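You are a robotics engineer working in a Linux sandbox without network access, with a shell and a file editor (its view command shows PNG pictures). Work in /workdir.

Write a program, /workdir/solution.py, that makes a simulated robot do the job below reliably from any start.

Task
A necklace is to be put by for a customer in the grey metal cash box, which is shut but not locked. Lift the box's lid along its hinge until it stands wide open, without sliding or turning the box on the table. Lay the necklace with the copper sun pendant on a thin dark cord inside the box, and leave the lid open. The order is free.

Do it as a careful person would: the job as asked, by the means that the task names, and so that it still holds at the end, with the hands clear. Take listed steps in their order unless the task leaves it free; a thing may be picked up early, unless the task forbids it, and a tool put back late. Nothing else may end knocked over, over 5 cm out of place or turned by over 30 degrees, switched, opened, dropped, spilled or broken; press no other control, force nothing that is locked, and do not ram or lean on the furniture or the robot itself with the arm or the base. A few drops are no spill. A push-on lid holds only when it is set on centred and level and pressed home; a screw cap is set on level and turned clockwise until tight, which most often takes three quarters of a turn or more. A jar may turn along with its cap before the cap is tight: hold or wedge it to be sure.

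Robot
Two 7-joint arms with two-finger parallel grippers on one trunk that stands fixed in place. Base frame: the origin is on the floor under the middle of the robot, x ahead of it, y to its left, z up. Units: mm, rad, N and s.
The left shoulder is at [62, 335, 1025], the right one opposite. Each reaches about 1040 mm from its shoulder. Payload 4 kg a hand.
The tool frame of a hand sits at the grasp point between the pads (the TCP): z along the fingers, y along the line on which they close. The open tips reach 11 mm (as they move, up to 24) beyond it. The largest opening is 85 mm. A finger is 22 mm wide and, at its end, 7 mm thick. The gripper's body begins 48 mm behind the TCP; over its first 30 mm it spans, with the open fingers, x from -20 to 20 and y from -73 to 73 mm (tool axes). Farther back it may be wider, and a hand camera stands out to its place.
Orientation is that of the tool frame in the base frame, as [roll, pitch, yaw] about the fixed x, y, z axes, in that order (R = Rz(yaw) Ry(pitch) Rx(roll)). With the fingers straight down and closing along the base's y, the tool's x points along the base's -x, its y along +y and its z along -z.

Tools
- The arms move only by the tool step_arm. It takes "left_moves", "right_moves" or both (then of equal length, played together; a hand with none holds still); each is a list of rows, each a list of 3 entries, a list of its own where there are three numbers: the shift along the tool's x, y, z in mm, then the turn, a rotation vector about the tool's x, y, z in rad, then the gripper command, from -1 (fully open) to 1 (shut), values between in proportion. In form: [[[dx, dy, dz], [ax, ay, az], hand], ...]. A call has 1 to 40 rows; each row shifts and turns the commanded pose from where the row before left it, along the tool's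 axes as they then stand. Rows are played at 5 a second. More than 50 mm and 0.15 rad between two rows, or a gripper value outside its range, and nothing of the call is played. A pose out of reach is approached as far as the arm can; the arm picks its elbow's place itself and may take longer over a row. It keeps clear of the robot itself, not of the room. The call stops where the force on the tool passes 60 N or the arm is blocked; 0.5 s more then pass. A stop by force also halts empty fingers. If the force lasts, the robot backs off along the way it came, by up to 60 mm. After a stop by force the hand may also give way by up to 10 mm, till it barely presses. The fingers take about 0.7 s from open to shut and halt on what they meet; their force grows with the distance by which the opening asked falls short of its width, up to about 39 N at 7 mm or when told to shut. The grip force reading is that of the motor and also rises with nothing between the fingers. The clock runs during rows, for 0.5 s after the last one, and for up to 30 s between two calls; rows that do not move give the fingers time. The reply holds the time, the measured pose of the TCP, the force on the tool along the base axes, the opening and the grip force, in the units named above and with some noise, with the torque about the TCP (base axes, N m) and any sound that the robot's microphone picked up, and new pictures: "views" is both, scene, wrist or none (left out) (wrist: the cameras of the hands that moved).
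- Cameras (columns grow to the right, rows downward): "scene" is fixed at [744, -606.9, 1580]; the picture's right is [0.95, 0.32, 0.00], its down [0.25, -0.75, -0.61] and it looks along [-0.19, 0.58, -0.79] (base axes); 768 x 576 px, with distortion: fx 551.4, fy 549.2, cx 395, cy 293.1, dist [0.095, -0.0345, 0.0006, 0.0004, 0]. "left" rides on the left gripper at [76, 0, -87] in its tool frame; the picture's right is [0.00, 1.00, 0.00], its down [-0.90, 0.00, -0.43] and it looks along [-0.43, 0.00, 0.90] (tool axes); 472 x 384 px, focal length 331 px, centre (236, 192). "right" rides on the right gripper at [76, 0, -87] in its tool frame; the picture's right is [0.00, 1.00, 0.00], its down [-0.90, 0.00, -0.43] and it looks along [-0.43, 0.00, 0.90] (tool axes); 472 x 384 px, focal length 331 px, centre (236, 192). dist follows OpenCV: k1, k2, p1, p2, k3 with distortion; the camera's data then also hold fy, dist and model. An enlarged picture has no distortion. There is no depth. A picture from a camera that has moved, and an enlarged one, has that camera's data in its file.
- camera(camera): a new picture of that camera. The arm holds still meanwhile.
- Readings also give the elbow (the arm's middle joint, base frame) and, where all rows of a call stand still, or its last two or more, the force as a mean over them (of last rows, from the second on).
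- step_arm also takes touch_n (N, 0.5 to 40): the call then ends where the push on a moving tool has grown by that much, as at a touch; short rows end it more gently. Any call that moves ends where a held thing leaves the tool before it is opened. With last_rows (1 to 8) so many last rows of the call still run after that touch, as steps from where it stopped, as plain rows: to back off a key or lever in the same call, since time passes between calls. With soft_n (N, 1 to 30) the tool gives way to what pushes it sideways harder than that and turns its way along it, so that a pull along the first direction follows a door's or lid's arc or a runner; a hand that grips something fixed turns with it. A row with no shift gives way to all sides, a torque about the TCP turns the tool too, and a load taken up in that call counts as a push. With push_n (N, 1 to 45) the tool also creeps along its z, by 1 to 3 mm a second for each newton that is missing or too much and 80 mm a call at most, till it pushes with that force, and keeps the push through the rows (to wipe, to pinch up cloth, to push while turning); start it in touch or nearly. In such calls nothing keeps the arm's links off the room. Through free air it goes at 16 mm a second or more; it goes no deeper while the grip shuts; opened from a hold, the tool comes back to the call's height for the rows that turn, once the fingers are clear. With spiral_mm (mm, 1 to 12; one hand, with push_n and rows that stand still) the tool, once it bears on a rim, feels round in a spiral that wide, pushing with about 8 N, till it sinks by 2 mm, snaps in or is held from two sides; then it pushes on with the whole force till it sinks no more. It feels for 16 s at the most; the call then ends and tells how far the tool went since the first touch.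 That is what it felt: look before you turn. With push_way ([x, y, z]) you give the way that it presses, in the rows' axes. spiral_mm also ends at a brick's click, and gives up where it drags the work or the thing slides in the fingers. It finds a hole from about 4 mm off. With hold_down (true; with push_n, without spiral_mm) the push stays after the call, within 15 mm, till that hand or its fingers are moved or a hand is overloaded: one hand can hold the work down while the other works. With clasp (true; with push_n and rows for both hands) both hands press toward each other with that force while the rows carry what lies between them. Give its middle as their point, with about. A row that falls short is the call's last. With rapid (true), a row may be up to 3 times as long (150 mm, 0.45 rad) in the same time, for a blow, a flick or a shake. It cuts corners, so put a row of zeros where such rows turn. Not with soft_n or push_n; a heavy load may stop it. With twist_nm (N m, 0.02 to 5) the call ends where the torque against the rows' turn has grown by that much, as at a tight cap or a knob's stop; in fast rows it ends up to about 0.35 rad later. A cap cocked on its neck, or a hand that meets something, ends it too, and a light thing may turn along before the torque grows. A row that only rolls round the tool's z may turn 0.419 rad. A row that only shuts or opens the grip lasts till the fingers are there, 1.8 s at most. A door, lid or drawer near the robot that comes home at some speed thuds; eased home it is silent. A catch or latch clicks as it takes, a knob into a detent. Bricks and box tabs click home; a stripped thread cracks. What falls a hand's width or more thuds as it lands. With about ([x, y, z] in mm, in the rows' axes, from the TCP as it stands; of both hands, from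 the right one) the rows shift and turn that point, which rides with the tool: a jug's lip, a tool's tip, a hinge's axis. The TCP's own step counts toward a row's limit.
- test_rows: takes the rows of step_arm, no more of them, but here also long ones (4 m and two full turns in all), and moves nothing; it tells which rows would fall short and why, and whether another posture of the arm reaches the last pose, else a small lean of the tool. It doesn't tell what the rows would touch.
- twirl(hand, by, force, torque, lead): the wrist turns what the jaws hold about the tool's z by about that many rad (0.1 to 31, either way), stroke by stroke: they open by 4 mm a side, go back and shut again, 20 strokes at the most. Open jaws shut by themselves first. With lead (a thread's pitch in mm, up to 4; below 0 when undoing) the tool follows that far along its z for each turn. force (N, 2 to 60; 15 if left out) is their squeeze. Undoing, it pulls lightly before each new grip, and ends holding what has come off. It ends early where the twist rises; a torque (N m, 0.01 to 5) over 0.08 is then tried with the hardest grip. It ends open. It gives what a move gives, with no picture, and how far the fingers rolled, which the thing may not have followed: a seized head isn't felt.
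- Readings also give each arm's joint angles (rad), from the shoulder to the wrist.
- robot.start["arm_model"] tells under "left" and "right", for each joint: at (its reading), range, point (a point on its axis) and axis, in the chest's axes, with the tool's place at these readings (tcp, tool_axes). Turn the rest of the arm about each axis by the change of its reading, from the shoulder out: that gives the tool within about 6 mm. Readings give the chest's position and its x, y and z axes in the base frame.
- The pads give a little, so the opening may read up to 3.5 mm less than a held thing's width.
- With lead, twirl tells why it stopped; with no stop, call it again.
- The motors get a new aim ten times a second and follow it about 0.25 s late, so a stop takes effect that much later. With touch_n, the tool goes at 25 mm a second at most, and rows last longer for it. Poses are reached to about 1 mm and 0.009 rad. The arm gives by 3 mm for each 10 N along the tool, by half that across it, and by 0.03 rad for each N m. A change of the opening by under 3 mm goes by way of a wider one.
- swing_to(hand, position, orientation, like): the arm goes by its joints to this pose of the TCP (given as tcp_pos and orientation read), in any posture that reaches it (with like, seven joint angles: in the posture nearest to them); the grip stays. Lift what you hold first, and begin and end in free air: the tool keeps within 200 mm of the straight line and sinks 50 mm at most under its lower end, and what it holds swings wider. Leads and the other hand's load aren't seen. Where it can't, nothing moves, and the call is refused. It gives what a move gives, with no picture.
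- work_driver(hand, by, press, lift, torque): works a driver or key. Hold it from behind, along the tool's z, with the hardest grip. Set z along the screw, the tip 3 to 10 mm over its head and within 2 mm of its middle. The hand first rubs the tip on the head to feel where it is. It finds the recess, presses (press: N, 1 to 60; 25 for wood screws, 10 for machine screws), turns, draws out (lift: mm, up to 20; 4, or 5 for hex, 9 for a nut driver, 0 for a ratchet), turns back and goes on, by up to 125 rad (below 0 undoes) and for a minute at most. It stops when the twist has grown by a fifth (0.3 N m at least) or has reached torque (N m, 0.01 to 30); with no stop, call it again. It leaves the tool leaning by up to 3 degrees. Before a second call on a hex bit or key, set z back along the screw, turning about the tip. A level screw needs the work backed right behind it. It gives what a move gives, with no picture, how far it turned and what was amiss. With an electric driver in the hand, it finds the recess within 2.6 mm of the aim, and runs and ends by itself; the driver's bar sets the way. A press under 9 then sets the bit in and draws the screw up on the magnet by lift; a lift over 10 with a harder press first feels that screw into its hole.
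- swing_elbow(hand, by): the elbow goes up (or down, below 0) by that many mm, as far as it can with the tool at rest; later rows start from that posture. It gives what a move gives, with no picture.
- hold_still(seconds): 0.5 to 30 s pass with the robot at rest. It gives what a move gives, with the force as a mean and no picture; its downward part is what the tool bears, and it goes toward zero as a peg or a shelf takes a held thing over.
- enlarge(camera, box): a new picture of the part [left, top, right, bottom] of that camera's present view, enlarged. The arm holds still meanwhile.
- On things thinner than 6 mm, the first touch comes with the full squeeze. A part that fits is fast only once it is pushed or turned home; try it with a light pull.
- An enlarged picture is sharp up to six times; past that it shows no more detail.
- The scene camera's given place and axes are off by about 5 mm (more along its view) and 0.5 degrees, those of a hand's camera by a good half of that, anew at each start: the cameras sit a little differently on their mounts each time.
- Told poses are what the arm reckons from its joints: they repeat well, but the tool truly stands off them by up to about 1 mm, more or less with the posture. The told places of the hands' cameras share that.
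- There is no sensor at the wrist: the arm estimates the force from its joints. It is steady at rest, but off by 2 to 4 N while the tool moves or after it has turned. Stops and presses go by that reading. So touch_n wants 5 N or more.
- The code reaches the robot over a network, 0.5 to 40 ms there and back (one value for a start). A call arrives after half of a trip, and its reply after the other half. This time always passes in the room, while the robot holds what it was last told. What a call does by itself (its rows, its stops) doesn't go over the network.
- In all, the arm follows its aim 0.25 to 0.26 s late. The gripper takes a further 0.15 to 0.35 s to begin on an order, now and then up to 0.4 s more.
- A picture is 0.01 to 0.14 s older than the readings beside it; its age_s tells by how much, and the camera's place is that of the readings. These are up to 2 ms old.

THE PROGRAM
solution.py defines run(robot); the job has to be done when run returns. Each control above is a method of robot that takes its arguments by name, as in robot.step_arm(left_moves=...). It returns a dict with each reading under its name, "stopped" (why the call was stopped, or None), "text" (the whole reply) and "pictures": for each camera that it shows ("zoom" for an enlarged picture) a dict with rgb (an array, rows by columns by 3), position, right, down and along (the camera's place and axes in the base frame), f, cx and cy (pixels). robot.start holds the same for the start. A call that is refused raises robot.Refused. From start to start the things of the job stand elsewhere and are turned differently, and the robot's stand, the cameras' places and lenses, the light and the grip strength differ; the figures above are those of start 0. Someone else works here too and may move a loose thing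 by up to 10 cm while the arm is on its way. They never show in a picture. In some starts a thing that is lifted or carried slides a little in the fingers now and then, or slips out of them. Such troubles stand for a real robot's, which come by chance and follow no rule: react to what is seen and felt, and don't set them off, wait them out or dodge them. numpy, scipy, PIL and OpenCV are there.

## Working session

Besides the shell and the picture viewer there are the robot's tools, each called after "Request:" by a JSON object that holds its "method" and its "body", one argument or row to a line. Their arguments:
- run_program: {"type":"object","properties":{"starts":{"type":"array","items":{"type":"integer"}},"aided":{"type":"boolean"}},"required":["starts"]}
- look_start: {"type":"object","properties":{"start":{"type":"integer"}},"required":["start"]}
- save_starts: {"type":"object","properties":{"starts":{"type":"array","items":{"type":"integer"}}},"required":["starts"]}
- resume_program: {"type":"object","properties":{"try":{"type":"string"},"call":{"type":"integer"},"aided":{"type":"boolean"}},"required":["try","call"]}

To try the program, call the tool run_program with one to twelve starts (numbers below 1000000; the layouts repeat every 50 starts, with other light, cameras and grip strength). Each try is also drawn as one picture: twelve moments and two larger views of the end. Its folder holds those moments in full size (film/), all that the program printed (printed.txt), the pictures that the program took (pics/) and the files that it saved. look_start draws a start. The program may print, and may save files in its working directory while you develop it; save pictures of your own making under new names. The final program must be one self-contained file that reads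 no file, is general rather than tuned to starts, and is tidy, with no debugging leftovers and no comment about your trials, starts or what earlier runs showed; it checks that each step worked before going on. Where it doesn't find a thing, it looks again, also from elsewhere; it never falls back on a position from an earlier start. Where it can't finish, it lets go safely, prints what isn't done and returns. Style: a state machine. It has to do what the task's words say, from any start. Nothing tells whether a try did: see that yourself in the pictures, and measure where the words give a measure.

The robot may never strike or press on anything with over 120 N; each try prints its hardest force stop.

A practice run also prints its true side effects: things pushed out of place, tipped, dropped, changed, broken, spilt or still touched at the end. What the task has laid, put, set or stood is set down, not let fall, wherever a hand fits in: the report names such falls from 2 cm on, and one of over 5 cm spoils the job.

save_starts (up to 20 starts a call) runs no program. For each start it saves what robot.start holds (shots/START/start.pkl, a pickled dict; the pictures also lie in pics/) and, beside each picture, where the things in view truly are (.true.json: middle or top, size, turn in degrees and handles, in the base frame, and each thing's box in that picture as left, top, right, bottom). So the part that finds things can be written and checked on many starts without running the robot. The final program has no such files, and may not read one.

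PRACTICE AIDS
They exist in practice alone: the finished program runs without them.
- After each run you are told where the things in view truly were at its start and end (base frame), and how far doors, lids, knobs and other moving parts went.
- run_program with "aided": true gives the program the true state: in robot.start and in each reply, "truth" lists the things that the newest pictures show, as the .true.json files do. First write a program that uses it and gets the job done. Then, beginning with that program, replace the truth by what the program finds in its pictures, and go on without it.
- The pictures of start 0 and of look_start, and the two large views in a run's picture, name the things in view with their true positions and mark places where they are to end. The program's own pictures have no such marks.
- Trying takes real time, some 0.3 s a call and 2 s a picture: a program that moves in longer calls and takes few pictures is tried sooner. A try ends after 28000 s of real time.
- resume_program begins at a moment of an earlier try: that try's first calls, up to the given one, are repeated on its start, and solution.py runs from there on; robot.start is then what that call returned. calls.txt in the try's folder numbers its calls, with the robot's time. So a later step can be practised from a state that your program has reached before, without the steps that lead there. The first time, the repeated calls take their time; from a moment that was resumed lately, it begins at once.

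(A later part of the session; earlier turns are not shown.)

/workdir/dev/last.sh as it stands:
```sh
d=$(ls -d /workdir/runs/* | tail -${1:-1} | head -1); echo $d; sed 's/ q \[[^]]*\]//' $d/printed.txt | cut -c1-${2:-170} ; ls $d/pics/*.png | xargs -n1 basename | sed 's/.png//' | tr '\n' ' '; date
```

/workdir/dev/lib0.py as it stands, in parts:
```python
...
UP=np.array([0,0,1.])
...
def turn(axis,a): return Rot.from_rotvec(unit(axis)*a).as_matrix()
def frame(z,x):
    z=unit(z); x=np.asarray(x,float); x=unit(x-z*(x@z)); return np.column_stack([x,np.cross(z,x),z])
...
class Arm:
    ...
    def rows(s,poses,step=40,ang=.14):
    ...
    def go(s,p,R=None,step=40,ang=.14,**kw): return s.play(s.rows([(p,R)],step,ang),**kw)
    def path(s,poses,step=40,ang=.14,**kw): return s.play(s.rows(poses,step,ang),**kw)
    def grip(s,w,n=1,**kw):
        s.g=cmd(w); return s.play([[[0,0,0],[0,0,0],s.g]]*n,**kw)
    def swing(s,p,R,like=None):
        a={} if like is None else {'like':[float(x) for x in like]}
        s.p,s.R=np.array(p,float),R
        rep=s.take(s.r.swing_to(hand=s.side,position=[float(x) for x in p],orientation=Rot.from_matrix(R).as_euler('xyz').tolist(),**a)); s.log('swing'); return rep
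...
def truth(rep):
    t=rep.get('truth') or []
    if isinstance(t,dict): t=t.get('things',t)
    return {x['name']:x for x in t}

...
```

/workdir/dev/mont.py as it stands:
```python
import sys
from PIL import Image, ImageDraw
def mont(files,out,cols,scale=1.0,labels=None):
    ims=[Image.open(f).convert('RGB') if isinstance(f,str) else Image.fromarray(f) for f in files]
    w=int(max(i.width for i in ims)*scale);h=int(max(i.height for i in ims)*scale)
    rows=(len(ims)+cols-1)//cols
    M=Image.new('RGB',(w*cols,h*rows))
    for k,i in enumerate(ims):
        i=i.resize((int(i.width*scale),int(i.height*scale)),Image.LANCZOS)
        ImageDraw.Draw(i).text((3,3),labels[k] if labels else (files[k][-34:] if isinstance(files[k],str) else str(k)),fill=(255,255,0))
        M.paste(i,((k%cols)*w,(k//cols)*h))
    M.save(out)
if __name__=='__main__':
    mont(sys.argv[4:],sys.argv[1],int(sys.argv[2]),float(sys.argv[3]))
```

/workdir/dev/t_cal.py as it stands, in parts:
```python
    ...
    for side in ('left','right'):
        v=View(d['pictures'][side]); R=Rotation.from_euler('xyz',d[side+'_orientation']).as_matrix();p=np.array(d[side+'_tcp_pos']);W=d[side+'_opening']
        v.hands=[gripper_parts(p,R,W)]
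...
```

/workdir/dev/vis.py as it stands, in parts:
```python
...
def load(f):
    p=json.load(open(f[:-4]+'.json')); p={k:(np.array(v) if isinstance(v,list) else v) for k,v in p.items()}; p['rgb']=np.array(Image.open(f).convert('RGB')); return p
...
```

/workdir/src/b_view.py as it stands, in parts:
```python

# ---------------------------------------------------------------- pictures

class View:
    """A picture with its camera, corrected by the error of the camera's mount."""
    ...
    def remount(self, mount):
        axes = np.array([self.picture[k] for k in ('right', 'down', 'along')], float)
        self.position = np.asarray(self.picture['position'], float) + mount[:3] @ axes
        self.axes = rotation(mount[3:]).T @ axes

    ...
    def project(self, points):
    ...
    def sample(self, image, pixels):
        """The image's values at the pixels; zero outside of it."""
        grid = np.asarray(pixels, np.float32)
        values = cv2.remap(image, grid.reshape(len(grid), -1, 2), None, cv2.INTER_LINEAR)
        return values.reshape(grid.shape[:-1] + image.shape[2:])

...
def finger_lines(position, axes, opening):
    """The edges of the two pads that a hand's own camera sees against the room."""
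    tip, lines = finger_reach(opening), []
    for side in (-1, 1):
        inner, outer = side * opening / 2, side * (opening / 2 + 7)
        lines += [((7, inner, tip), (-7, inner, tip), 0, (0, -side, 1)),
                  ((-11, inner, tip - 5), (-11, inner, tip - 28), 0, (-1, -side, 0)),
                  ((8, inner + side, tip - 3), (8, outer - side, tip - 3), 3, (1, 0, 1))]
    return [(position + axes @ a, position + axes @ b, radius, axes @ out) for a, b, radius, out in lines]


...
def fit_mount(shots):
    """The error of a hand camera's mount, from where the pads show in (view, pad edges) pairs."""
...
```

View /workdir/pics/m1.png

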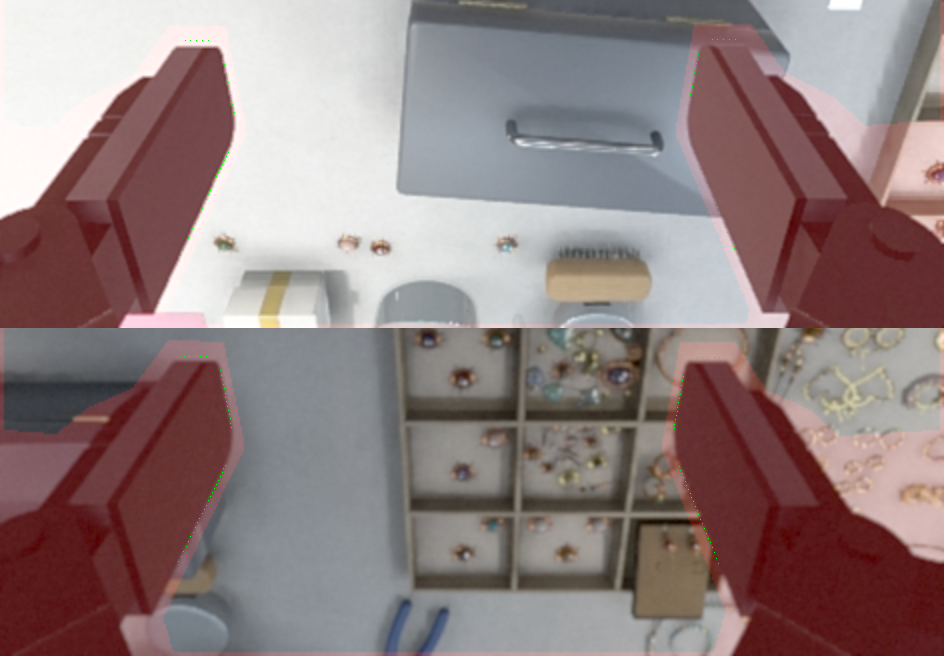

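```bash
cd /workdir; sed -i 's/((-11, inner, tip - 5), (-11, inner, tip - 28)/((-10.1, inner, tip - 5), (-10.1, inner, tip - 28)/; s/((8, inner + side, tip - 3), (8, outer - side, tip - 3), 3/((7.3, inner + side, tip - 3), (7.3, outer - side, tip - 3), 3/; s/((7, inner, tip), (-7, inner, tip)/((6.5, inner, tip), (-6.5, inner, tip)/;s/- 33.1/- 33.0/' src/b_view.py src/a_base.py; python3 dev/t_cal.py | tail -9 | head -7
cat > dev/rt.py <<'E'
import json,glob,pickle,time,sys,os
exec(''.join(open(f).read() for f in sorted(glob.glob('/workdir/src/*.py'))))
from PIL import Image
np.set_printoptions(suppress=True,precision=2,linewidth=170)
C_AX=np.array([[0,1,0],[-.9025,0,-.4307],[-.4307,0,.9025]]); C_P=np.array([76.5,0,-86.5])
def loadpic(f):
    p=json.load(open(f[:-4]+'.json')); p={k:(np.array(v) if isinstance(v,list) else v) for k,v in p.items()}; p['rgb']=np.array(Image.open(f).convert('RGB')); return p
def toolpose(pic):
    A=np.array([pic[k] for k in ('right','down','along')]); R=A.T@C_AX; return pic['position']-R@C_P,R
def show_ortho(v,x0,x1,y0,y1,z,res,grid=10):
    X,Y=np.meshgrid(np.arange(x0,x1,res),np.arange(y1,y0,-res))
    im=np.ascontiguousarray(v.sample(v.rgb,v.project(np.stack([X,Y,X*0+z],-1))).astype(np.uint8))
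    if grid:
        for x in range(int(np.ceil(x0/grid))*grid,int(x1),grid):
            for y in range(int(np.ceil(y0/grid))*grid,int(y1),grid): cv2.circle(im,(int((x-x0)/res),int((y1-y)/res)),1,(0,255,255),-1)
            if x%(2*grid)==0: cv2.putText(im,str(x),(int((x-x0)/res)-12,10),0,.4,(255,255,0))
        for y in range(int(np.ceil(y0/grid))*grid,int(y1),grid): cv2.putText(im,str(y),(0,int((y1-y)/res)+4),0,.4,(255,255,0))
    return im
def start_mount(s,side):
    d=pickle.load(open(f'/workdir/shots/{s}/start.pkl','rb'))
    R=Rotation.from_euler('xyz',d[side+'_orientation']).as_matrix();p=np.array(d[side+'_tcp_pos'])
    return fit_mount([(View(d['pictures'][side]),finger_lines(p,R,d[side+'_opening']))])
E
python3 - <<'E'
exec(open('dev/rt.py').read())
o=[]
for s in range(30):
  d=pickle.load(open(f'shots/{s}/start.pkl','rb'))
  for side in('left','right'):
    R=Rotation.from_euler('xyz',d[side+'_orientation']).as_matrix();p=d['pictures'][side]
    o.append([*(R.T@(p['position']-d[side+'_tcp_pos'])),*(100*R.T@p['along']),d[side+'_opening']])
print(np.mean(o,0),np.std(o,0))
m=start_mount(0,'left');print(m,start_mount(16,'left'))
v=View(loadpic('runs/002_start0/pics/018_zoom.png'),m)
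a=show_ortho(v,540,700,245,320,752,.16)
v=View(loadpic('runs/006_start16/pics/034_left.png'),start_mount(16,'left'))
b=show_ortho(v,590,750,240,280,780,.16)
v=View(loadpic('runs/009_start16/pics/032_left.png'),start_mount(16,'left'))
c=show_ortho(v,590,750,240,280,780,.16)
d=show_ortho(v,590,750,245,310,752,.16)
Image.fromarray(np.vstack([a,b,c,d])).save('pics/m1.png')
E
```

```text
 [ 2.4  -0.4   0.78 -0.01  0.03  0.16]] 0.1542959213256836
[ 0.05  0.3   0.03 -0.04  0.01 -0.  ] [1.78 1.69 3.78 0.01 0.03 0.18]
[-0.11 -0.11 -0.11 -0.1  -0.09 -0.11 -0.09 -0.11 -0.11 -0.1  -0.09 -0.1  -0.16  0.05  0.04  0.06  0.05  0.05  0.05  0.07  0.08  0.07  0.06  0.07
  0.07  0.07  0.08  0.08  0.09  0.09  0.08  0.09  0.11  0.09  0.09  0.12  0.66  0.59  0.68  0.73  0.75 -0.11 -0.14 -0.11 -0.12 -0.12 -0.09 -0.11
 -0.07 -0.1  -0.09 -0.07 -0.11 -0.19  0.04  0.02  0.05  0.04  0.06  0.07  0.07  0.07  0.07  0.07  0.08  0.06  0.06  0.07  0.06  0.06  0.06  0.08
  0.09  0.07  0.12  0.09  0.08  0.77  0.54  0.62  0.71  0.69]
[0.2  0.2  0.19 0.44 0.32 0.18 0.24 0.17 0.27 0.2  0.35 0.23 0.37 0.34 0.3  0.17 0.3  0.33 0.33 0.28 0.3  0.29 0.3  0.32 0.19 0.28 0.31 0.34 0.36
[ 76.44   0.03 -86.25 -43.01  -0.02  90.28  85.18] [0.46 0.45 0.6  0.1  0.09 0.05 0.08]
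[-0.1  -1.18 -3.96 -0.   -0.   -0.  ] [ 1.61 -2.13 -6.84 -0.    0.    0.  ]
```

View /workdir/pics/m1.png

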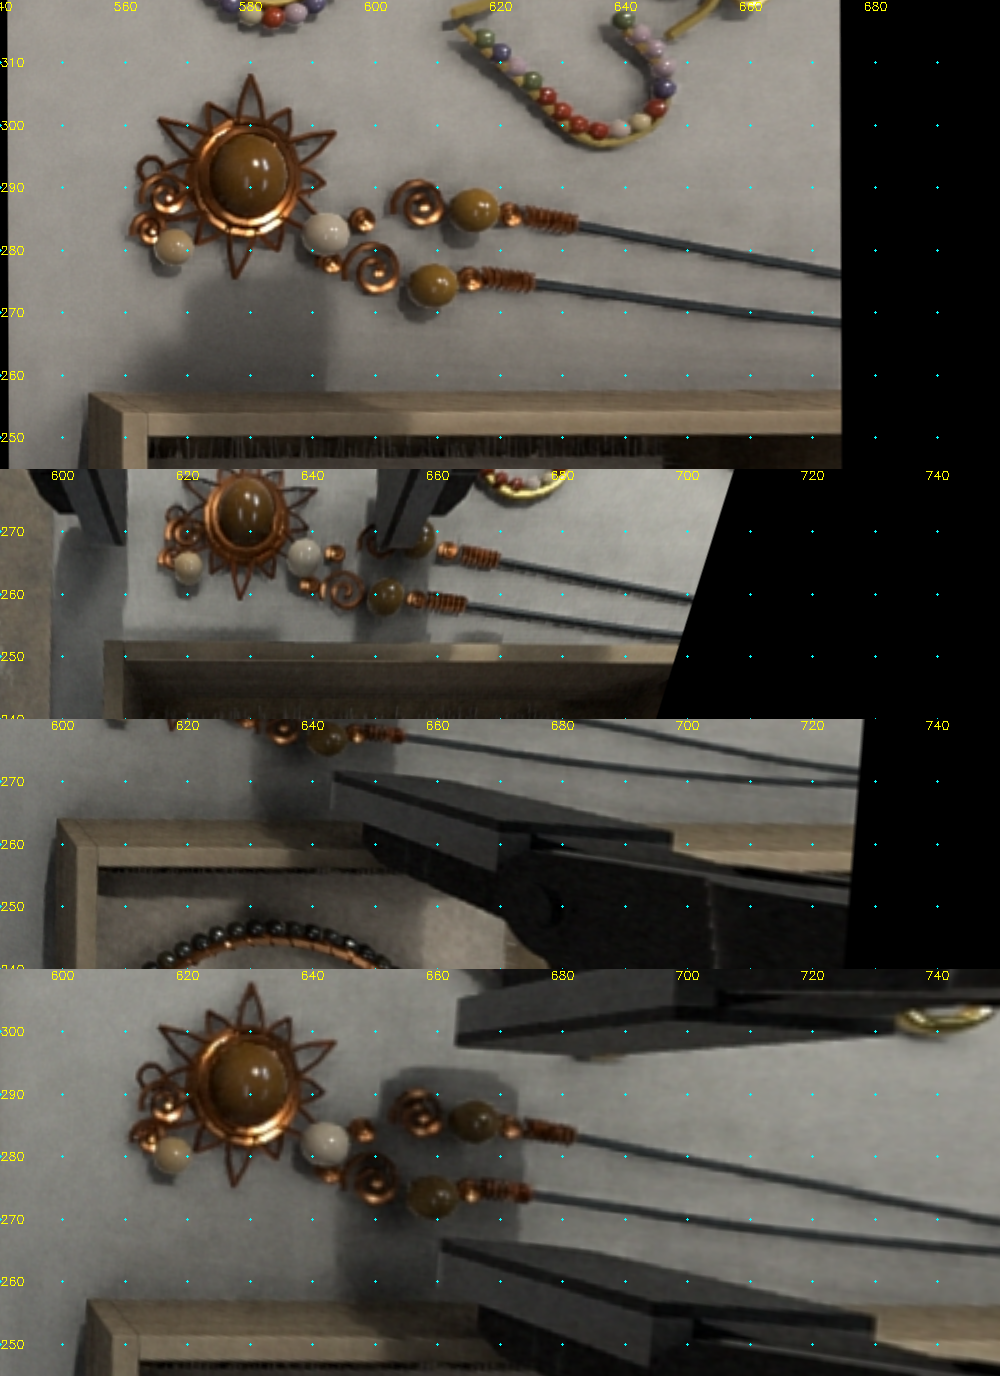

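```bash
cd /workdir; sed -i 's/((-10.1, inner, tip - 5), (-10.1, inner, tip - 28)/((-10, inner, tip - 5), (-10, inner, tip - 28)/; s/((7.3, inner + side, tip - 3), (7.3, outer - side, tip - 3), 3/((7.8, inner + side, tip - 3), (7.8, outer - side, tip - 3), 3/' src/b_view.py; python3 dev/t_cal.py | tail -8 | head -3
cat dev/lib0.py > solution.py; cat >> solution.py <<'E'
def run(robot):
    L=Arm(robot,'left');A=Arm(robot,'right')
    def sh(rep): print(list((truth(rep).get('copper sun necklace') or {}).values())[1:])
    for x,y,W in ((625,281.7,19),):
        d=np.array([np.cos(1.52),np.sin(1.52),0])
        Rn=frame(-UP-.05*d,np.cross(UP,d))
        c=np.array([x+50,y+1.2,750])
        L.grip(W)
        L.go(c+[0,0,80],Rn)
        L.go(c+[0,0,20],Rn,step=8,touch_n=6,views='wrist')
        L.grip(0,2,views='wrist')
        sh(L.go(c+[0,0,60],Rn,step=8,views='both'))
    sh(L.go(c+[10,0,120],Rn,step=15,views='both'))
    sh(L.go(c+[20,0,220],Rn,step=15,views='both'))
    sh(L.go(c+[-20,0,300],Rn,step=15,views='both'))
E
```

```text
[ 0.06  0.18  0.04 -0.01  0.   -0.  ] [1.77 1.69 3.78 0.02 0.04 0.18]
[-0.01 -0.02 -0.01 -0.   -0.   -0.01 -0.   -0.   -0.01  0.01  0.01 -0.01 -0.08 -0.03 -0.02 -0.02 -0.02 -0.01 -0.02  0.    0.   -0.01 -0.01  0.
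 -0.    0.01  0.02  0.02  0.02  0.01  0.03  0.02  0.04  0.02  0.02  0.04  0.01 -0.04  0.03  0.09  0.09 -0.04 -0.04 -0.02 -0.03 -0.03 -0.02 -0.03
```

Request:
{"method": "resume_program", "body": {
  "try": "007_start16",
  "call": 21,
  "aided": true
}}

```text
start 16: the program ran to its end; ended at 65 s after 8 calls; force stops 0; side effects: none; picture: runs/010_start16/film.png
truly, at the start (base frame, mm): lid of the cash box middle [719.0, -333.0, 828.0], turned to -0.0 degrees (shut 0.0, open 100.0); copper sun necklace middle [741.0, 284.0, 753.0], turned -90.0 degrees; cash box middle [715.0, -333.0, 777.0], turned -93.0 degrees; turquoise shell pendant middle [630.0, 82.0, 757.0], turned -90.0 degrees; malachite sun pendant middle [635.0, 28.0, 758.0], turned -90.0 degrees; drop charm middle [627.0, 113.0, 756.0], turned -90.0 degrees; dolphin charm middle [636.0, 103.0, 756.0], turned -90.0 degrees; lapis sun pendant middle [635.0, -27.0, 758.0], turned -90.0 degrees; green stone pendant middle [631.0, 135.0, 759.0], turned -90.0 degrees; shell charm middle [652.0, 98.0, 756.0], turned -90.0 degrees; linen liner middle [652.0, -2.0, 754.0], turned -90.0 degrees; linen liner middle [652.0, 100.0, 753.0], turned -90.0 degrees; copper sun charm middle [666.0, 85.0, 758.0], turned -90.0 degrees; seahorse charm middle [659.0, 108.0, 758.0], turned -90.0 degrees; fish bead middle [676.0, 62.0, 757.0], turned -90.0 degrees; garnet sun pendant middle [675.0, 0.0, 758.0], turned -90.0 degrees
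truly, at the end (base frame, mm): lid of the cash box middle [831.0, -339.0, 878.0], turned to 100.0 degrees (shut 0.0, open 100.0); copper sun necklace middle [734.0, 281.0, 753.0], turned -91.0 degrees; open cash box top [720.0, -333.0, 753.0], turned -93.0 degrees; cash box middle [716.0, -333.0, 777.0], turned -93.0 degrees; cash box key middle [648.0, -336.0, 785.0], turned to 90.0 degrees (shut 0.0, open 90.0); wire heart earring middle [683.0, 321.0, 753.0], turned -89.0 degrees; beaded ring earring middle [634.0, 328.0, 752.0], turned -90.0 degrees; wide plain copper ring middle [727.0, 201.0, 765.0], turned -90.0 degrees; copper bangle middle [647.0, 200.0, 756.0], turned -90.0 degrees; linen liner middle [652.0, 202.0, 754.0], turned -90.0 degrees; beaded ring earring middle [633.0, 355.0, 752.0], turned -90.0 degrees; wire heart earring middle [683.0, 353.0, 752.0], turned -90.0 degrees; jasper copper ring middle [740.0, 225.0, 757.0], turned -90.0 degrees; oval hoop earring middle [741.0, 309.0, 752.0], turned -90.0 degrees; oval hoop earring middle [738.0, 328.0, 752.0], turned -90.0 degrees; amethyst copper ring middle [747.0, 198.0, 757.0], turned -90.0 degrees
truly, parts that move: lid of the cash box turns from 0 (shut) to 100 (open) degrees: -0 at the start, -0 to 100 on the way, 100 at the end; cash box key turns from 0 (shut) to 90 (open) degrees: 90 at the start, 90 to 90 on the way, 90 at the end
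 left t 51.7 p [629.1 290.7 850. ] e [0.  0.  0.1] F [0.1 0.7 1.8] open 19.2 gf 0.1 q [ 0.464  0.897  0.796  1.332 -0.653  1.18  -1.78 ] []
 left t 53.7 p [675.8 283.5 830.1] e [0.8 0.6 0.1] F [0.2 0.9 0.3] open 19.2 gf 0.1 q [ 0.436  1.052  0.92   1.138 -0.846  1.314 -2.67 ] []
STOP stopped in row 8 (left hand): the force on the tool changed by as much as was asked; the commanded pose now lies on the row's line, as far along as the tool got
 left t 56.8 p [675.5 284.  776.7] e [0. 0. 0.] F [-0.8 -0.4  1.1] open 19.2 gf 0.1 q [ 0.429  1.119  0.878  1.178 -0.883  1.218 -2.639] []
 left t 58.1 p [675.5 283.7 776.7] e [ 0.  -0.3  0. ] F [-0.7 -0.4  1.5] open 0.0 gf 21.9 q [ 0.429  1.119  0.878  1.178 -0.883  1.218 -2.639] []
 left t 59.6 p [675.  282.5 810.1] e [ 0.  -0.4  0.1] F [-0.3 -0.7  0.6] open 0.0 gf 21.9 q [ 0.429  1.075  0.894  1.148 -0.848  1.283 -2.667] []
[[734.0, 281.0, 753.0], [42.0, 253.0, 7.0], -91.0, 0, [748.0, 758.0]]
 left t 61.3 p [684.5 283.1 870.2] e [-0.5  0.2  0.2] F [-0.8  0.5  1. ] open 0.0 gf 22.0 q [ 0.405  1.021  0.913  1.031 -0.799  1.412 -2.73 ] []
[[734.0, 281.0, 753.0], [42.0, 253.0, 7.0], -91.0, 0, [748.0, 758.0]]
 left t 63.2 p [695.  282.7 970.4] e [ 0.  -0.2  0.4] F [0.  1.7 1. ] open 0.0 gf 22.3 q [ 0.332  0.96   0.916  0.766 -0.754  1.656 -2.845] []
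[[734.0, 281.0, 753.0], [42.0, 253.0, 7.0], -91.0, 0, [748.0, 758.0]]
 left t 65.0 p [ 655.   282.3 1049.8] e [-0.  -0.6 -0.2] F [-0.4  0.6  1. ] open 0.0 gf 22.1 q [ 0.374  0.831  0.97   0.78  -0.716  1.773 -2.843] []
[[734.0, 281.0, 753.0], [42.0, 253.0, 7.0], -91.0, 0, [748.0, 758.0]]
```

```bash
cd /workdir; d=$(ls -d runs/* | tail -1); python3 dev/mont.py pics/m1.png 3 1 $(ls $d/pics/*left.png)
```

```text
(no output)
```

View /workdir/pics/m1.png

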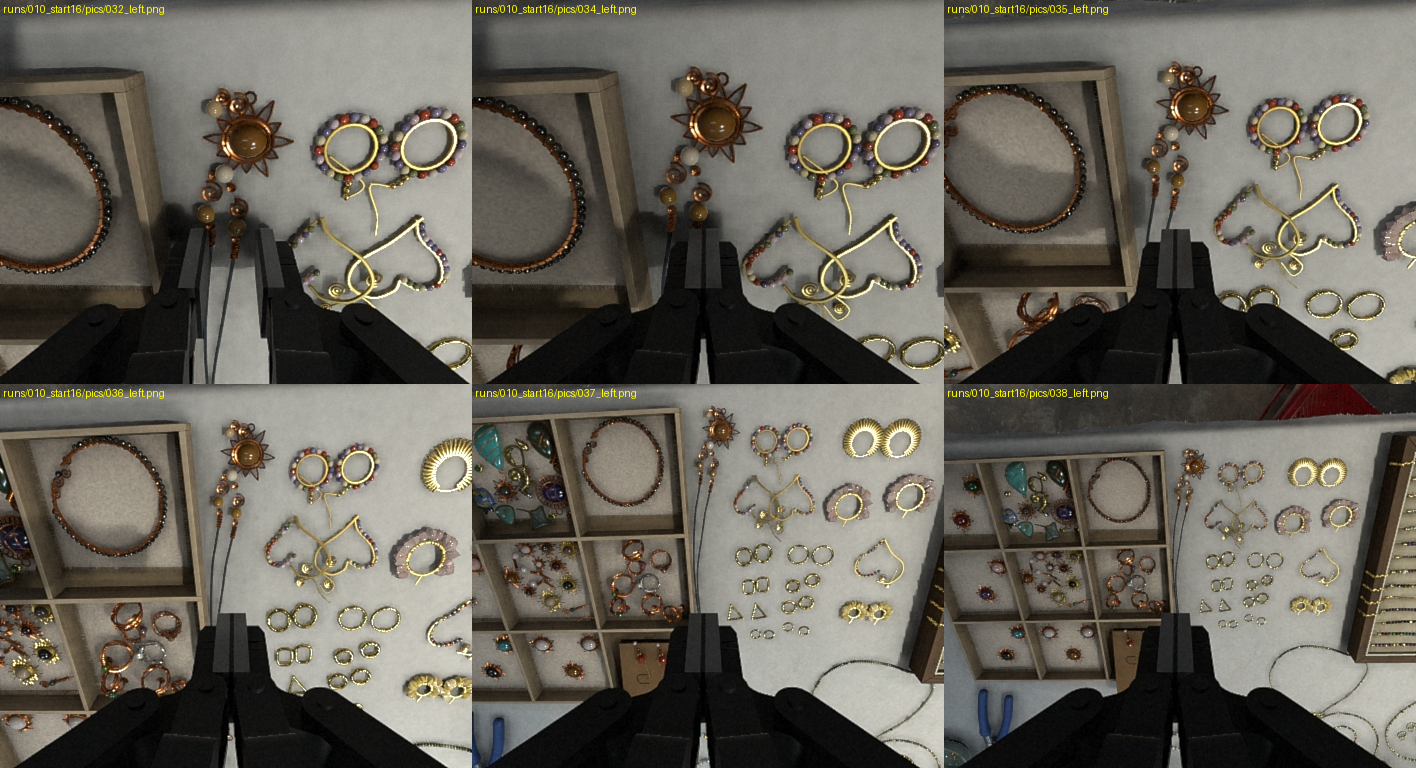

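```bash
cd /workdir; cat dev/lib0.py > solution.py; cat >> solution.py <<'E'
def run(robot):
    L=Arm(robot,'left');A=Arm(robot,'right')
    Arm.log=lambda s,tag='':None
    d=np.array([0,1.,0])
    Rn=frame(-UP,np.cross(UP,d))
    L.grip(0)
    def probe(x,y):
        c=np.array([x+50,y,750.])
        L.go(c+[0,0,48],Rn)
        L.go(c+[0,0,18],Rn,step=3,touch_n=5)
        print(x,y,'->',(L.mp-[50,0,774]).round(1),L.F)
        L.go(c+[0,0,48],Rn)
    for y in (268,269,270,271,272,273): probe(555+8,y)
    for p in ((556,305),(580,292),(580,309),(580,311),(660,281),(700,275),(609,272),(616,287)): probe(*p)
E
```

```text
(no output)
```

Request:
{"method": "resume_program", "body": {
  "try": "007_start16",
  "call": 21
}}

```text
start 16: the program ran to its end; ended at 111 s after 43 calls; force stops 0; side effects: none; picture: runs/011_start16/film.png
truly, at the start (base frame, mm): lid of the cash box middle [719.0, -333.0, 828.0], turned to -0.0 degrees (shut 0.0, open 100.0); copper sun necklace middle [741.0, 284.0, 753.0], turned -90.0 degrees; cash box middle [715.0, -333.0, 777.0], turned -93.0 degrees; turquoise shell pendant middle [630.0, 82.0, 757.0], turned -90.0 degrees; malachite sun pendant middle [635.0, 28.0, 758.0], turned -90.0 degrees; drop charm middle [627.0, 113.0, 756.0], turned -90.0 degrees; dolphin charm middle [636.0, 103.0, 756.0], turned -90.0 degrees; lapis sun pendant middle [635.0, -27.0, 758.0], turned -90.0 degrees; green stone pendant middle [631.0, 135.0, 759.0], turned -90.0 degrees; shell charm middle [652.0, 98.0, 756.0], turned -90.0 degrees; linen liner middle [652.0, -2.0, 754.0], turned -90.0 degrees; linen liner middle [652.0, 100.0, 753.0], turned -90.0 degrees; copper sun charm middle [666.0, 85.0, 758.0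], turned -90.0 degrees; seahorse charm middle [659.0, 108.0, 758.0], turned -90.0 degrees; fish bead middle [676.0, 62.0, 757.0], turned -90.0 degrees; garnet sun pendant middle [675.0, 0.0, 758.0], turned -90.0 degrees
truly, at the end (base frame, mm): lid of the cash box middle [831.0, -339.0, 878.0], turned to 100.0 degrees (shut 0.0, open 100.0); copper sun necklace middle [741.0, 283.0, 753.0], turned -90.0 degrees; open cash box top [720.0, -333.0, 753.0], turned -93.0 degrees; cash box middle [716.0, -333.0, 777.0], turned -93.0 degrees; wire heart earring middle [684.0, 318.0, 753.0], turned -90.0 degrees; beaded ring earring middle [634.0, 329.0, 752.0], turned -90.0 degrees; wire heart earring middle [683.0, 353.0, 752.0], turned -90.0 degrees; beaded ring earring middle [633.0, 355.0, 752.0], turned -90.0 degrees; oval hoop earring middle [741.0, 309.0, 752.0], turned -90.0 degrees; oval hoop earring middle [738.0, 328.0, 752.0], turned -90.0 degrees; linen liner middle [652.0, 201.0, 754.0], turned -90.0 degrees; copper bangle middle [647.0, 198.0, 756.0], turned -90.0 degrees; jasper copper ring middle [739.0, 225.0, 757.0], turned -90.0 degrees; wide plain copper ring middle [727.0, 200.0, 765.0], turned -90.0 degrees; large hoop earring middle [741.0, 363.0, 751.0], turned -90.0 degrees; oblong hoop earring middle [776.0, 314.0, 751.0], turned -90.0 degrees
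truly, parts that move: lid of the cash box turns from 0 (shut) to 100 (open) degrees: -0 at the start, -0 to 100 on the way, 100 at the end
563 270 -> [ 5.634e+02  2.705e+02 -1.000e-01] [0.1 1.4 2.1]
STOP stopped in row 10 (left hand): the force on the tool changed by as much as was asked; the commanded pose now lies on the row's line, as far along as the tool got
563 271 -> [ 5.632e+02  2.706e+02 -1.000e-01] [ 0.8 -0.5  1.4]
STOP stopped in row 10 (left hand): the force on the tool changed by as much as was asked; the commanded pose now lies on the row's line, as far along as the tool got
563 272 -> [5.629e+02 2.714e+02 1.000e-01] [-0.3  0.7  0.2]
STOP stopped in row 10 (left hand): the force on the tool changed by as much as was asked; the commanded pose now lies on the row's line, as far along as the tool got
563 273 -> [ 5.630e+02  2.737e+02 -1.000e-01] [ 0.2 -0.2  1.3]
STOP stopped in row 10 (left hand): the force on the tool changed by as much as was asked; the commanded pose now lies on the row's line, as far along as the tool got
556 305 -> [ 5.554e+02  3.041e+02 -1.000e-01] [0.2 0.1 1.6]
STOP stopped in row 8 (left hand): the force on the tool changed by as much as was asked; the commanded pose now lies on the row's line, as far along as the tool got
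580 292 -> [580.4 291.7   6.8] [-0.1  0.2  0.7]
STOP stopped in row 10 (left hand): the force on the tool changed by as much as was asked; the commanded pose now lies on the row's line, as far along as the tool got
580 309 -> [ 5.810e+02  3.103e+02 -1.000e-01] [-0.7  0.5  0.8]
STOP stopped in row 10 (left hand): the force on the tool changed by as much as was asked; the commanded pose now lies on the row's line, as far along as the tool got
580 311 -> [579.3 310.7   0. ] [-0.5  0.8  2.2]
STOP stopped in row 10 (left hand): the force on the tool changed by as much as was asked; the commanded pose now lies on the row's line, as far along as the tool got
660 281 -> [660.  280.4   1.8] [0.  0.2 1.1]
STOP stopped in row 10 (left hand): the force on the tool changed by as much as was asked; the commanded pose now lies on the row's line, as far along as the tool got
700 275 -> [ 7.006e+02  2.750e+02 -3.000e-01] [-0.6 -1.3 -0.8]
STOP stopped in row 8 (left hand): the force on the tool changed by as much as was asked; the commanded pose now lies on the row's line, as far along as the tool got
609 272 -> [608.3 272.7   5.6] [-0.4 -0.1  1.5]
STOP stopped in row 9 (left hand): the force on the tool changed by as much as was asked; the commanded pose now lies on the row's line, as far along as the tool got
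616 287 -> [616.6 285.8   5.6] [0.1 0.  1.7]
```

```bash
cd /workdir; grep -- '->' runs/011_start16/printed.txt | head -3
cat dev/lib0.py > solution.py; cat >> solution.py <<'E'
def run(robot):
    np.set_printoptions(suppress=True)
    L=Arm(robot,'left');A=Arm(robot,'right')
    def sh(rep): print(list((truth(rep).get('copper sun necklace') or {}).values())[1:])
    for x,y,W in ((611.5,282,24),):
        d=np.array([np.cos(1.55),np.sin(1.55),0])
        Rn=frame(-UP-.03*d,np.cross(UP,d))
        c=np.array([x+50,y+.7,750])
        L.grip(W)
        L.go(c+[0,0,50],Rn)
        L.go(c+[0,0,20],Rn,step=4,touch_n=6,views='wrist')
        L.grip(14,2,views='wrist')
        sh(L.go(c+[0,0,60],Rn,step=8,views='both'))
    sh(L.go(c+[10,0,120],Rn,step=15,views='both'))
    sh(L.grip(0,3,views='both'))
    sh(L.go(c+[20,0,220],Rn,step=15,views='both'))
    robot.enlarge(camera='scene',box=[500,250,768,520])
E
```

```text
563 268 -> [ 5.635e+02  2.690e+02 -2.000e-01] [-0.3 -0.3  0.9]
563 269 -> [ 5.622e+02  2.685e+02 -2.000e-01] [-0.3  0.2  0.4]
563 270 -> [ 5.634e+02  2.705e+02 -1.000e-01] [0.1 1.4 2.1]
```

Request:
{"method": "resume_program", "body": {
  "try": "007_start16",
  "call": 21,
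  "aided": true
}}

```text
start 16: the program ran to its end; ended at 64 s after 9 calls; force stops 0; side effects: none; picture: runs/012_start16/film.png
truly, at the start (base frame, mm): lid of the cash box middle [719.0, -333.0, 828.0], turned to -0.0 degrees (shut 0.0, open 100.0); copper sun necklace middle [741.0, 284.0, 753.0], turned -90.0 degrees; cash box middle [715.0, -333.0, 777.0], turned -93.0 degrees; turquoise shell pendant middle [630.0, 82.0, 757.0], turned -90.0 degrees; malachite sun pendant middle [635.0, 28.0, 758.0], turned -90.0 degrees; drop charm middle [627.0, 113.0, 756.0], turned -90.0 degrees; dolphin charm middle [636.0, 103.0, 756.0], turned -90.0 degrees; lapis sun pendant middle [635.0, -27.0, 758.0], turned -90.0 degrees; green stone pendant middle [631.0, 135.0, 759.0], turned -90.0 degrees; shell charm middle [652.0, 98.0, 756.0], turned -90.0 degrees; linen liner middle [652.0, -2.0, 754.0], turned -90.0 degrees; linen liner middle [652.0, 100.0, 753.0], turned -90.0 degrees; copper sun charm middle [666.0, 85.0, 758.0], turned -90.0 degrees; seahorse charm middle [659.0, 108.0, 758.0], turned -90.0 degrees; fish bead middle [676.0, 62.0, 757.0], turned -90.0 degrees; garnet sun pendant middle [675.0, 0.0, 758.0], turned -90.0 degrees
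truly, at the end (base frame, mm): lid of the cash box middle [831.0, -339.0, 878.0], turned to 100.0 degrees (shut 0.0, open 100.0); copper sun necklace middle [741.0, 285.0, 753.0], turned -91.0 degrees; open cash box top [720.0, -333.0, 753.0], turned -93.0 degrees; cash box middle [716.0, -333.0, 777.0], turned -93.0 degrees; wire heart earring middle [684.0, 318.0, 753.0], turned -90.0 degrees; wide plain copper ring middle [727.0, 201.0, 765.0], turned -90.0 degrees; beaded ring earring middle [634.0, 328.0, 752.0], turned -90.0 degrees; oval hoop earring middle [741.0, 309.0, 752.0], turned -90.0 degrees; jasper copper ring middle [740.0, 225.0, 757.0], turned -90.0 degrees; wire heart earring middle [683.0, 353.0, 752.0], turned -90.0 degrees; oval hoop earring middle [738.0, 328.0, 752.0], turned -90.0 degrees; copper bangle middle [647.0, 200.0, 756.0], turned -90.0 degrees; linen liner middle [652.0, 202.0, 754.0], turned -90.0 degrees; beaded ring earring middle [633.0, 355.0, 752.0], turned -90.0 degrees; amethyst copper ring middle [747.0, 198.0, 757.0], turned -90.0 degrees; moonstone silver ring middle [766.0, 211.0, 757.0], turned -90.0 degrees
truly, parts that move: lid of the cash box turns from 0 (shut) to 100 (open) degrees: -0 at the start, -0 to 100 on the way, 100 at the end
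 left t 51.7 p [629.1 290.7 850. ] e [0.  0.  0.1] F [0.1 0.7 1.8] open 24.4 gf 0.1 q [ 0.464  0.897  0.796  1.332 -0.653  1.18  -1.78 ] []
 left t 53.6 p [661.6 283.8 800.2] e [0.1 1.1 0.2] F [0.3 0.9 0.5] open 24.4 gf 0.1 q [ 0.475  1.075  0.923  1.227 -0.864  1.236 -2.672] []
STOP stopped in row 8 (left hand): the force on the tool changed by as much as was asked; the commanded pose now lies on the row's line, as far along as the tool got
 left t 56.0 p [661.8 283.2 774.2] e [0. 0. 0.] F [0.  0.2 1.4] open 24.4 gf 0.1 q [ 0.469  1.108  0.901  1.241 -0.885  1.19  -2.655] []
 left t 57.3 p [661.8 283.1 774.4] e [ 0.  -0.1  0.2] F [-0.1 -0.5  1.4] open 14.4 gf 0.2 q [ 0.469  1.108  0.901  1.241 -0.885  1.19  -2.655] []
 left t 58.9 p [661.4 283.  810.5] e [-0.1  0.3  0.5] F [-0.5 -0.7  0.9] open 14.4 gf 0.2 q [ 0.469  1.052  0.916  1.227 -0.852  1.244 -2.663] []
[[741.0, 285.0, 753.0], [42.0, 253.0, 7.0], -91.0, 0, [748.0, 758.0]]
 left t 60.4 p [671.1 283.4 870.4] e [-0.4  0.7  0.4] F [-0.7  0.5  0.4] open 14.4 gf 0.0 q [ 0.449  0.997  0.941  1.115 -0.798  1.372 -2.726] []
[[741.0, 285.0, 753.0], [42.0, 253.0, 7.0], -91.0, 0, [748.0, 758.0]]
 left t 61.9 p [671.1 283.4 870.4] e [-0.4  0.7  0.4] F [-0.8  0.5  0.6] open 0.0 gf 21.9 q [ 0.449  0.997  0.939  1.115 -0.798  1.372 -2.726] []
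[[741.0, 285.0, 753.0], [42.0, 253.0, 7.0], -91.0, 0, [748.0, 758.0]]
 left t 63.8 p [680.9 283.4 970.1] e [-0.6  0.7  0.1] F [-0.6  0.9  1.7] open 0.0 gf 21.8 q [ 0.389  0.925  0.953  0.876 -0.74   1.607 -2.833] []
[[741.0, 285.0, 753.0], [42.0, 253.0, 7.0], -91.0, 0, [748.0, 758.0]]
```

```bash
cd /workdir; d=$(ls -d runs/* | tail -1); python3 dev/mont.py pics/m1.png 3 .8 $(ls $d/pics/*left.png); cp $d/pics/*zoom.png pics/m2.png
```

```text
(no output)
```

View /workdir/pics/m1.png

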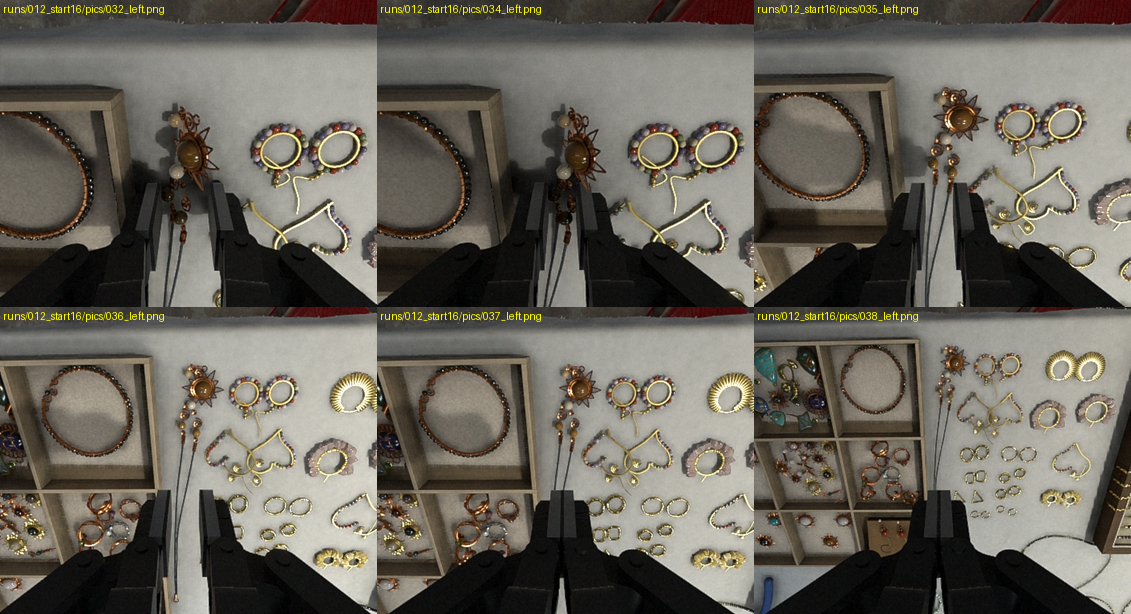

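View /workdir/pics/m2.png

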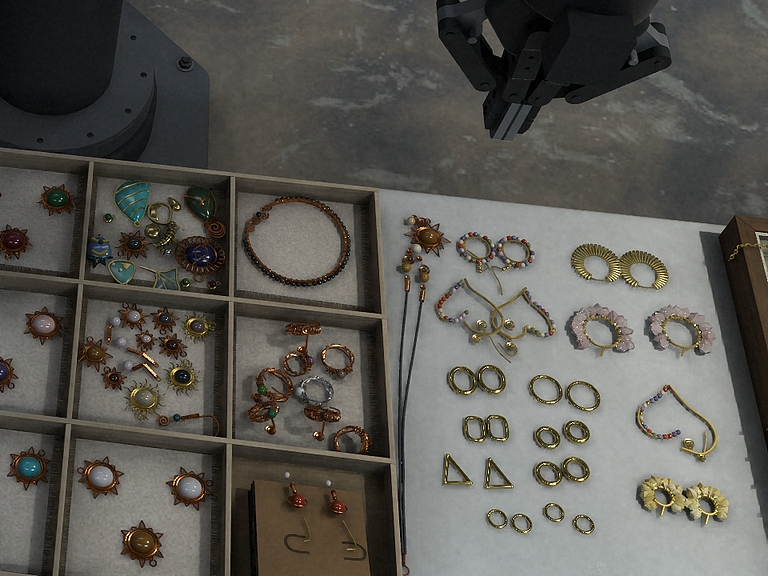

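```bash
cd /workdir; cat dev/lib0.py > solution.py; cat >> solution.py <<'E'
def run(robot):
    np.set_printoptions(suppress=True)
    L=Arm(robot,'left');A=Arm(robot,'right')
    def sh(rep): print(list((truth(rep).get('copper sun necklace') or {}).values())[1:]); return truth(rep).get('copper sun necklace')
    d=np.array([np.cos(1.55),np.sin(1.55),0])
    def pose(yin,z,lean,W):
        R=frame(-UP-np.tan(lean)*d,np.cross(UP,d))
        return np.array([661.5,yin+W/2,750+z+W/2*np.sin(lean)])-R[:,2]*24,R
    W=26
    L.grip(W)
    L.go(*pose(271,30,.08,W))
    L.path([pose(271,12,.08,W),pose(268.7,7,.08,W)],step=4)
    L.go(*pose(268.7,-3,.08,W),step=2,touch_n=5,views='wrist')
    L.go(*pose(271.,0.2,.0,W),step=1,ang=.02,views='wrist')
    L.grip(14,2,views='wrist')
    sh(L.go(L.p+[0,0,40],step=8,views='wrist'))
    Rh=frame(-UP,[0,1,0])
    sh(L.go(L.p+[0,0,40],step=8,views='wrist'))
    n=sh(L.go([640,55,860],Rh,step=20,views='both'))
    ya=np.radians(n['yaw']+90); M=turn(UP,ya)
    g=np.array(n['centre'])+M@[722-691,268-284,-2]
    Rr=frame(-UP,M[:,0])
    A.grip(30)
    A.swing(g+[0,-100,70],Rr)
    print(robot.test_rows(right_moves=A.rows([(g+[0,0,50],Rr),(g+[0,0,15],Rr)]))['text'])
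    A.go(g+[0,0,50],Rr,views='wrist')
    A.go(g+[0,0,15],Rr,step=8,views='wrist')
    sh(A.grip(0,2,views='both'))
    sh(L.grip(40,2,views='both'))
    sh(L.go(L.p+[0,0,50],views='both'))
    L.go(L.p+[0,80,100],views='both')
    sh(A.go(A.p+[0,0,50],views='both'))
E
```

```text
(no output)
```

Request:
{"method": "resume_program", "body": {
  "try": "007_start16",
  "call": 21,
  "aided": true
}}

```text
start 16: the program crashed; ended at 68 s after 11 calls; force stops 0; side effects: none; picture: runs/013_start16/film.png
truly, at the start (base frame, mm): lid of the cash box middle [719.0, -333.0, 828.0], turned to -0.0 degrees (shut 0.0, open 100.0); copper sun necklace middle [741.0, 284.0, 753.0], turned -90.0 degrees; cash box middle [715.0, -333.0, 777.0], turned -93.0 degrees; turquoise shell pendant middle [630.0, 82.0, 757.0], turned -90.0 degrees; malachite sun pendant middle [635.0, 28.0, 758.0], turned -90.0 degrees; drop charm middle [627.0, 113.0, 756.0], turned -90.0 degrees; dolphin charm middle [636.0, 103.0, 756.0], turned -90.0 degrees; lapis sun pendant middle [635.0, -27.0, 758.0], turned -90.0 degrees; green stone pendant middle [631.0, 135.0, 759.0], turned -90.0 degrees; shell charm middle [652.0, 98.0, 756.0], turned -90.0 degrees; linen liner middle [652.0, -2.0, 754.0], turned -90.0 degrees; linen liner middle [652.0, 100.0, 753.0], turned -90.0 degrees; copper sun charm middle [666.0, 85.0, 758.0], turned -90.0 degrees; seahorse charm middle [659.0, 108.0, 758.0], turned -90.0 degrees; fish bead middle [676.0, 62.0, 757.0], turned -90.0 degrees; garnet sun pendant middle [675.0, 0.0, 758.0], turned -90.0 degrees
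truly, at the end (base frame, mm): lid of the cash box middle [831.0, -339.0, 878.0], turned to 100.0 degrees (shut 0.0, open 100.0); copper sun necklace middle [740.0, 288.0, 753.0], turned -92.0 degrees; open cash box top [720.0, -333.0, 753.0], turned -93.0 degrees; cash box middle [716.0, -333.0, 777.0], turned -93.0 degrees; malachite stone charm middle [645.0, 67.0, 757.0], turned -90.0 degrees; malachite sun pendant middle [635.0, 28.0, 758.0], turned -90.0 degrees; turquoise shell pendant middle [630.0, 82.0, 757.0], turned -90.0 degrees; fish bead middle [676.0, 62.0, 757.0], turned -90.0 degrees; copper sun charm middle [666.0, 85.0, 758.0], turned -90.0 degrees; shell charm middle [652.0, 98.0, 756.0], turned -90.0 degrees; dolphin charm middle [636.0, 102.0, 756.0], turned -90.0 degrees; linen liner middle [652.0, 100.0, 753.0], turned -90.0 degrees; enamel charm middle [691.0, 78.0, 756.0], turned -90.0 degrees; seahorse charm middle [659.0, 108.0, 758.0], turned -90.0 degrees; drop charm middle [627.0, 113.0, 756.0], turned -90.0 degrees; linen liner middle [652.0, -2.0, 754.0], turned -90.0 degrees
truly, parts that move: lid of the cash box turns from 0 (shut) to 100 (open) degrees: -0 at the start, -0 to 100 on the way, 100 at the end
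 [0.1 1.5 1.4] open 26.5 gf 0.1 q [ 0.433  1.089  0.878  1.241 -0.902  1.213 -2.62 ] []
STOP stopped in row 6 (left hand): the force on the tool changed by as much as was asked; the commanded pose now lies on the row's line, as far along as the tool got
 left t 57.4 p [661.6 284.3 774.8] e [0. 0. 0.] F [-0.7 -0.7  1.4] open 26.5 gf 0.1 q [ 0.431  1.098  0.873  1.244 -0.908  1.201 -2.616] []
 left t 58.7 p [661.2 283.5 774.1] e [-0.3 -0.5 -0.1] F [-0.9 -0.9  0.9] open 26.5 gf 0.1 q [ 0.483  1.112  0.909  1.243 -0.871  1.182 -2.667] []
 left t 60.5 p [661.8 283.6 776. ] e [ 0.3 -0.4  1.8] F [-1.9 -2.1  3.9] open 18.8 gf 11.9 q [ 0.485  1.108  0.911  1.244 -0.869  1.182 -2.669] []
STOP stopped in row 4 (left hand): the held thing left the tool; the commanded pose is now the measured one
 left t 61.8 p [661.9 283.3 793.4] e [0. 0. 0.] F [-0.7 -0.9  1.6] open 14.0 gf 0.1 q [ 0.485  1.084  0.918  1.234 -0.85   1.21  -2.679] []
[[740.0, 288.0, 753.0], [42.0, 253.0, 7.0], -92.0, 0, [748.0, 758.0]]
 left t 63.3 p [661.3 283.8 833.4] e [-0.6  0.5  0. ] F [0.1 1.  0.4] open 14.0 gf 0.0 q [ 0.489  1.03   0.941  1.204 -0.81   1.278 -2.705] []
[[740.0, 288.0, 753.0], [42.0, 253.0, 7.0], -92.0, 0, [748.0, 758.0]]
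 left t 66.3 p [639.2  55.6 859.3] e [-0.8  0.6 -0.7] F [-0.2  0.   1.8] open 14.0 gf 0.0 q [ 0.688  1.004  0.648  0.956 -0.552  1.33  -1.73 ] []
[[740.0, 288.0, 753.0], [42.0, 253.0, 7.0], -92.0, 0, [748.0, 758.0]]
 right t 67.6 p [ 623.9 -333.3 1059.9] e [0. 0. 0.] F [-1.3  1.1  0.9] open 30.4 gf 0.1 q [ 0.407  0.754  1.045  0.949 -0.644  1.712 -2.759] []
Traceback (most recent call last):
  File "solution.py", line 84, in run
    A.swing(g+[0,-100,70],Rr)
    ~~~~~~~^^^^^^^^^^^^^^^^^^
  File "solution.py", line 52, in swing
    rep=s.take(s.r.swing_to(hand=s.side,position=[float(x) for x in p],orientation=Rot.from_matrix(R).as_euler('xyz').tolist(),**a)); s.log('swing'); return rep
               ~~~~~~~~~~~~^^^^^^^^^^^^^^^^^^^^^^^^^^^^^^^^^^^^^^^^^^^^^^^^^^^^^^^^^^^^^^^^^^^^^^^^^^^^^^^^^^^^^^^^^^^^^^^^^^^^^^^^
Refused: it found no way there; nothing moved
```

```bash
cd /workdir; sh dev/last.sh | head -12; sh dev/last.sh | tail -1; d=$(ls -d runs/* | tail -1); python3 dev/mont.py pics/m1.png 4 .7 $(ls $d/pics/*{left,right}.png | sort | head -12)
```

```text
/workdir/runs/013_start16
 left t 51.7 p [629.1 290.7 850. ] e [0.  0.  0.1] F [0.1 0.7 1.8] open 26.5 gf 0.1 []
 left t 53.6 p [661.6 287.3 804.8] e [ 0.1  1.4 -0.2] F [0.1 0.9 0.1] open 26.5 gf 0.1 []
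 left t 55.5 p [661.8 284.2 782. ] e [0.3 0.6 0. ] F [0.1 1.5 1.4] open 26.5 gf 0.1 []
STOP stopped in row 6 (left hand): the force on the tool changed by as much as was asked; the commanded pose now lies on the row's line, as far along as the tool got
 left t 57.4 p [661.6 284.3 774.8] e [0. 0. 0.] F [-0.7 -0.7  1.4] open 26.5 gf 0.1 []
 left t 58.7 p [661.2 283.5 774.1] e [-0.3 -0.5 -0.1] F [-0.9 -0.9  0.9] open 26.5 gf 0.1 []
 left t 60.5 p [661.8 283.6 776. ] e [ 0.3 -0.4  1.8] F [-1.9 -2.1  3.9] open 18.8 gf 11.9 []
STOP stopped in row 4 (left hand): the held thing left the tool; the commanded pose is now the measured one
 left t 61.8 p [661.9 283.3 793.4] e [0. 0. 0.] F [-0.7 -0.9  1.6] open 14.0 gf 0.1 []
[[740.0, 288.0, 753.0], [42.0, 253.0, 7.0], -92.0, 0, [748.0, 758.0]]
 left t 63.3 p [661.3 283.8 833.4] e [-0.6  0.5  0. ] F [0.1 1.  0.4] open 14.0 gf 0.0 []
033_left 035_left 036_left 037_left 038_left 040_left 040_scene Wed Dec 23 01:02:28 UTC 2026ls: cannot access 'runs/013_start16/pics/*right.png': No such file or directory
```

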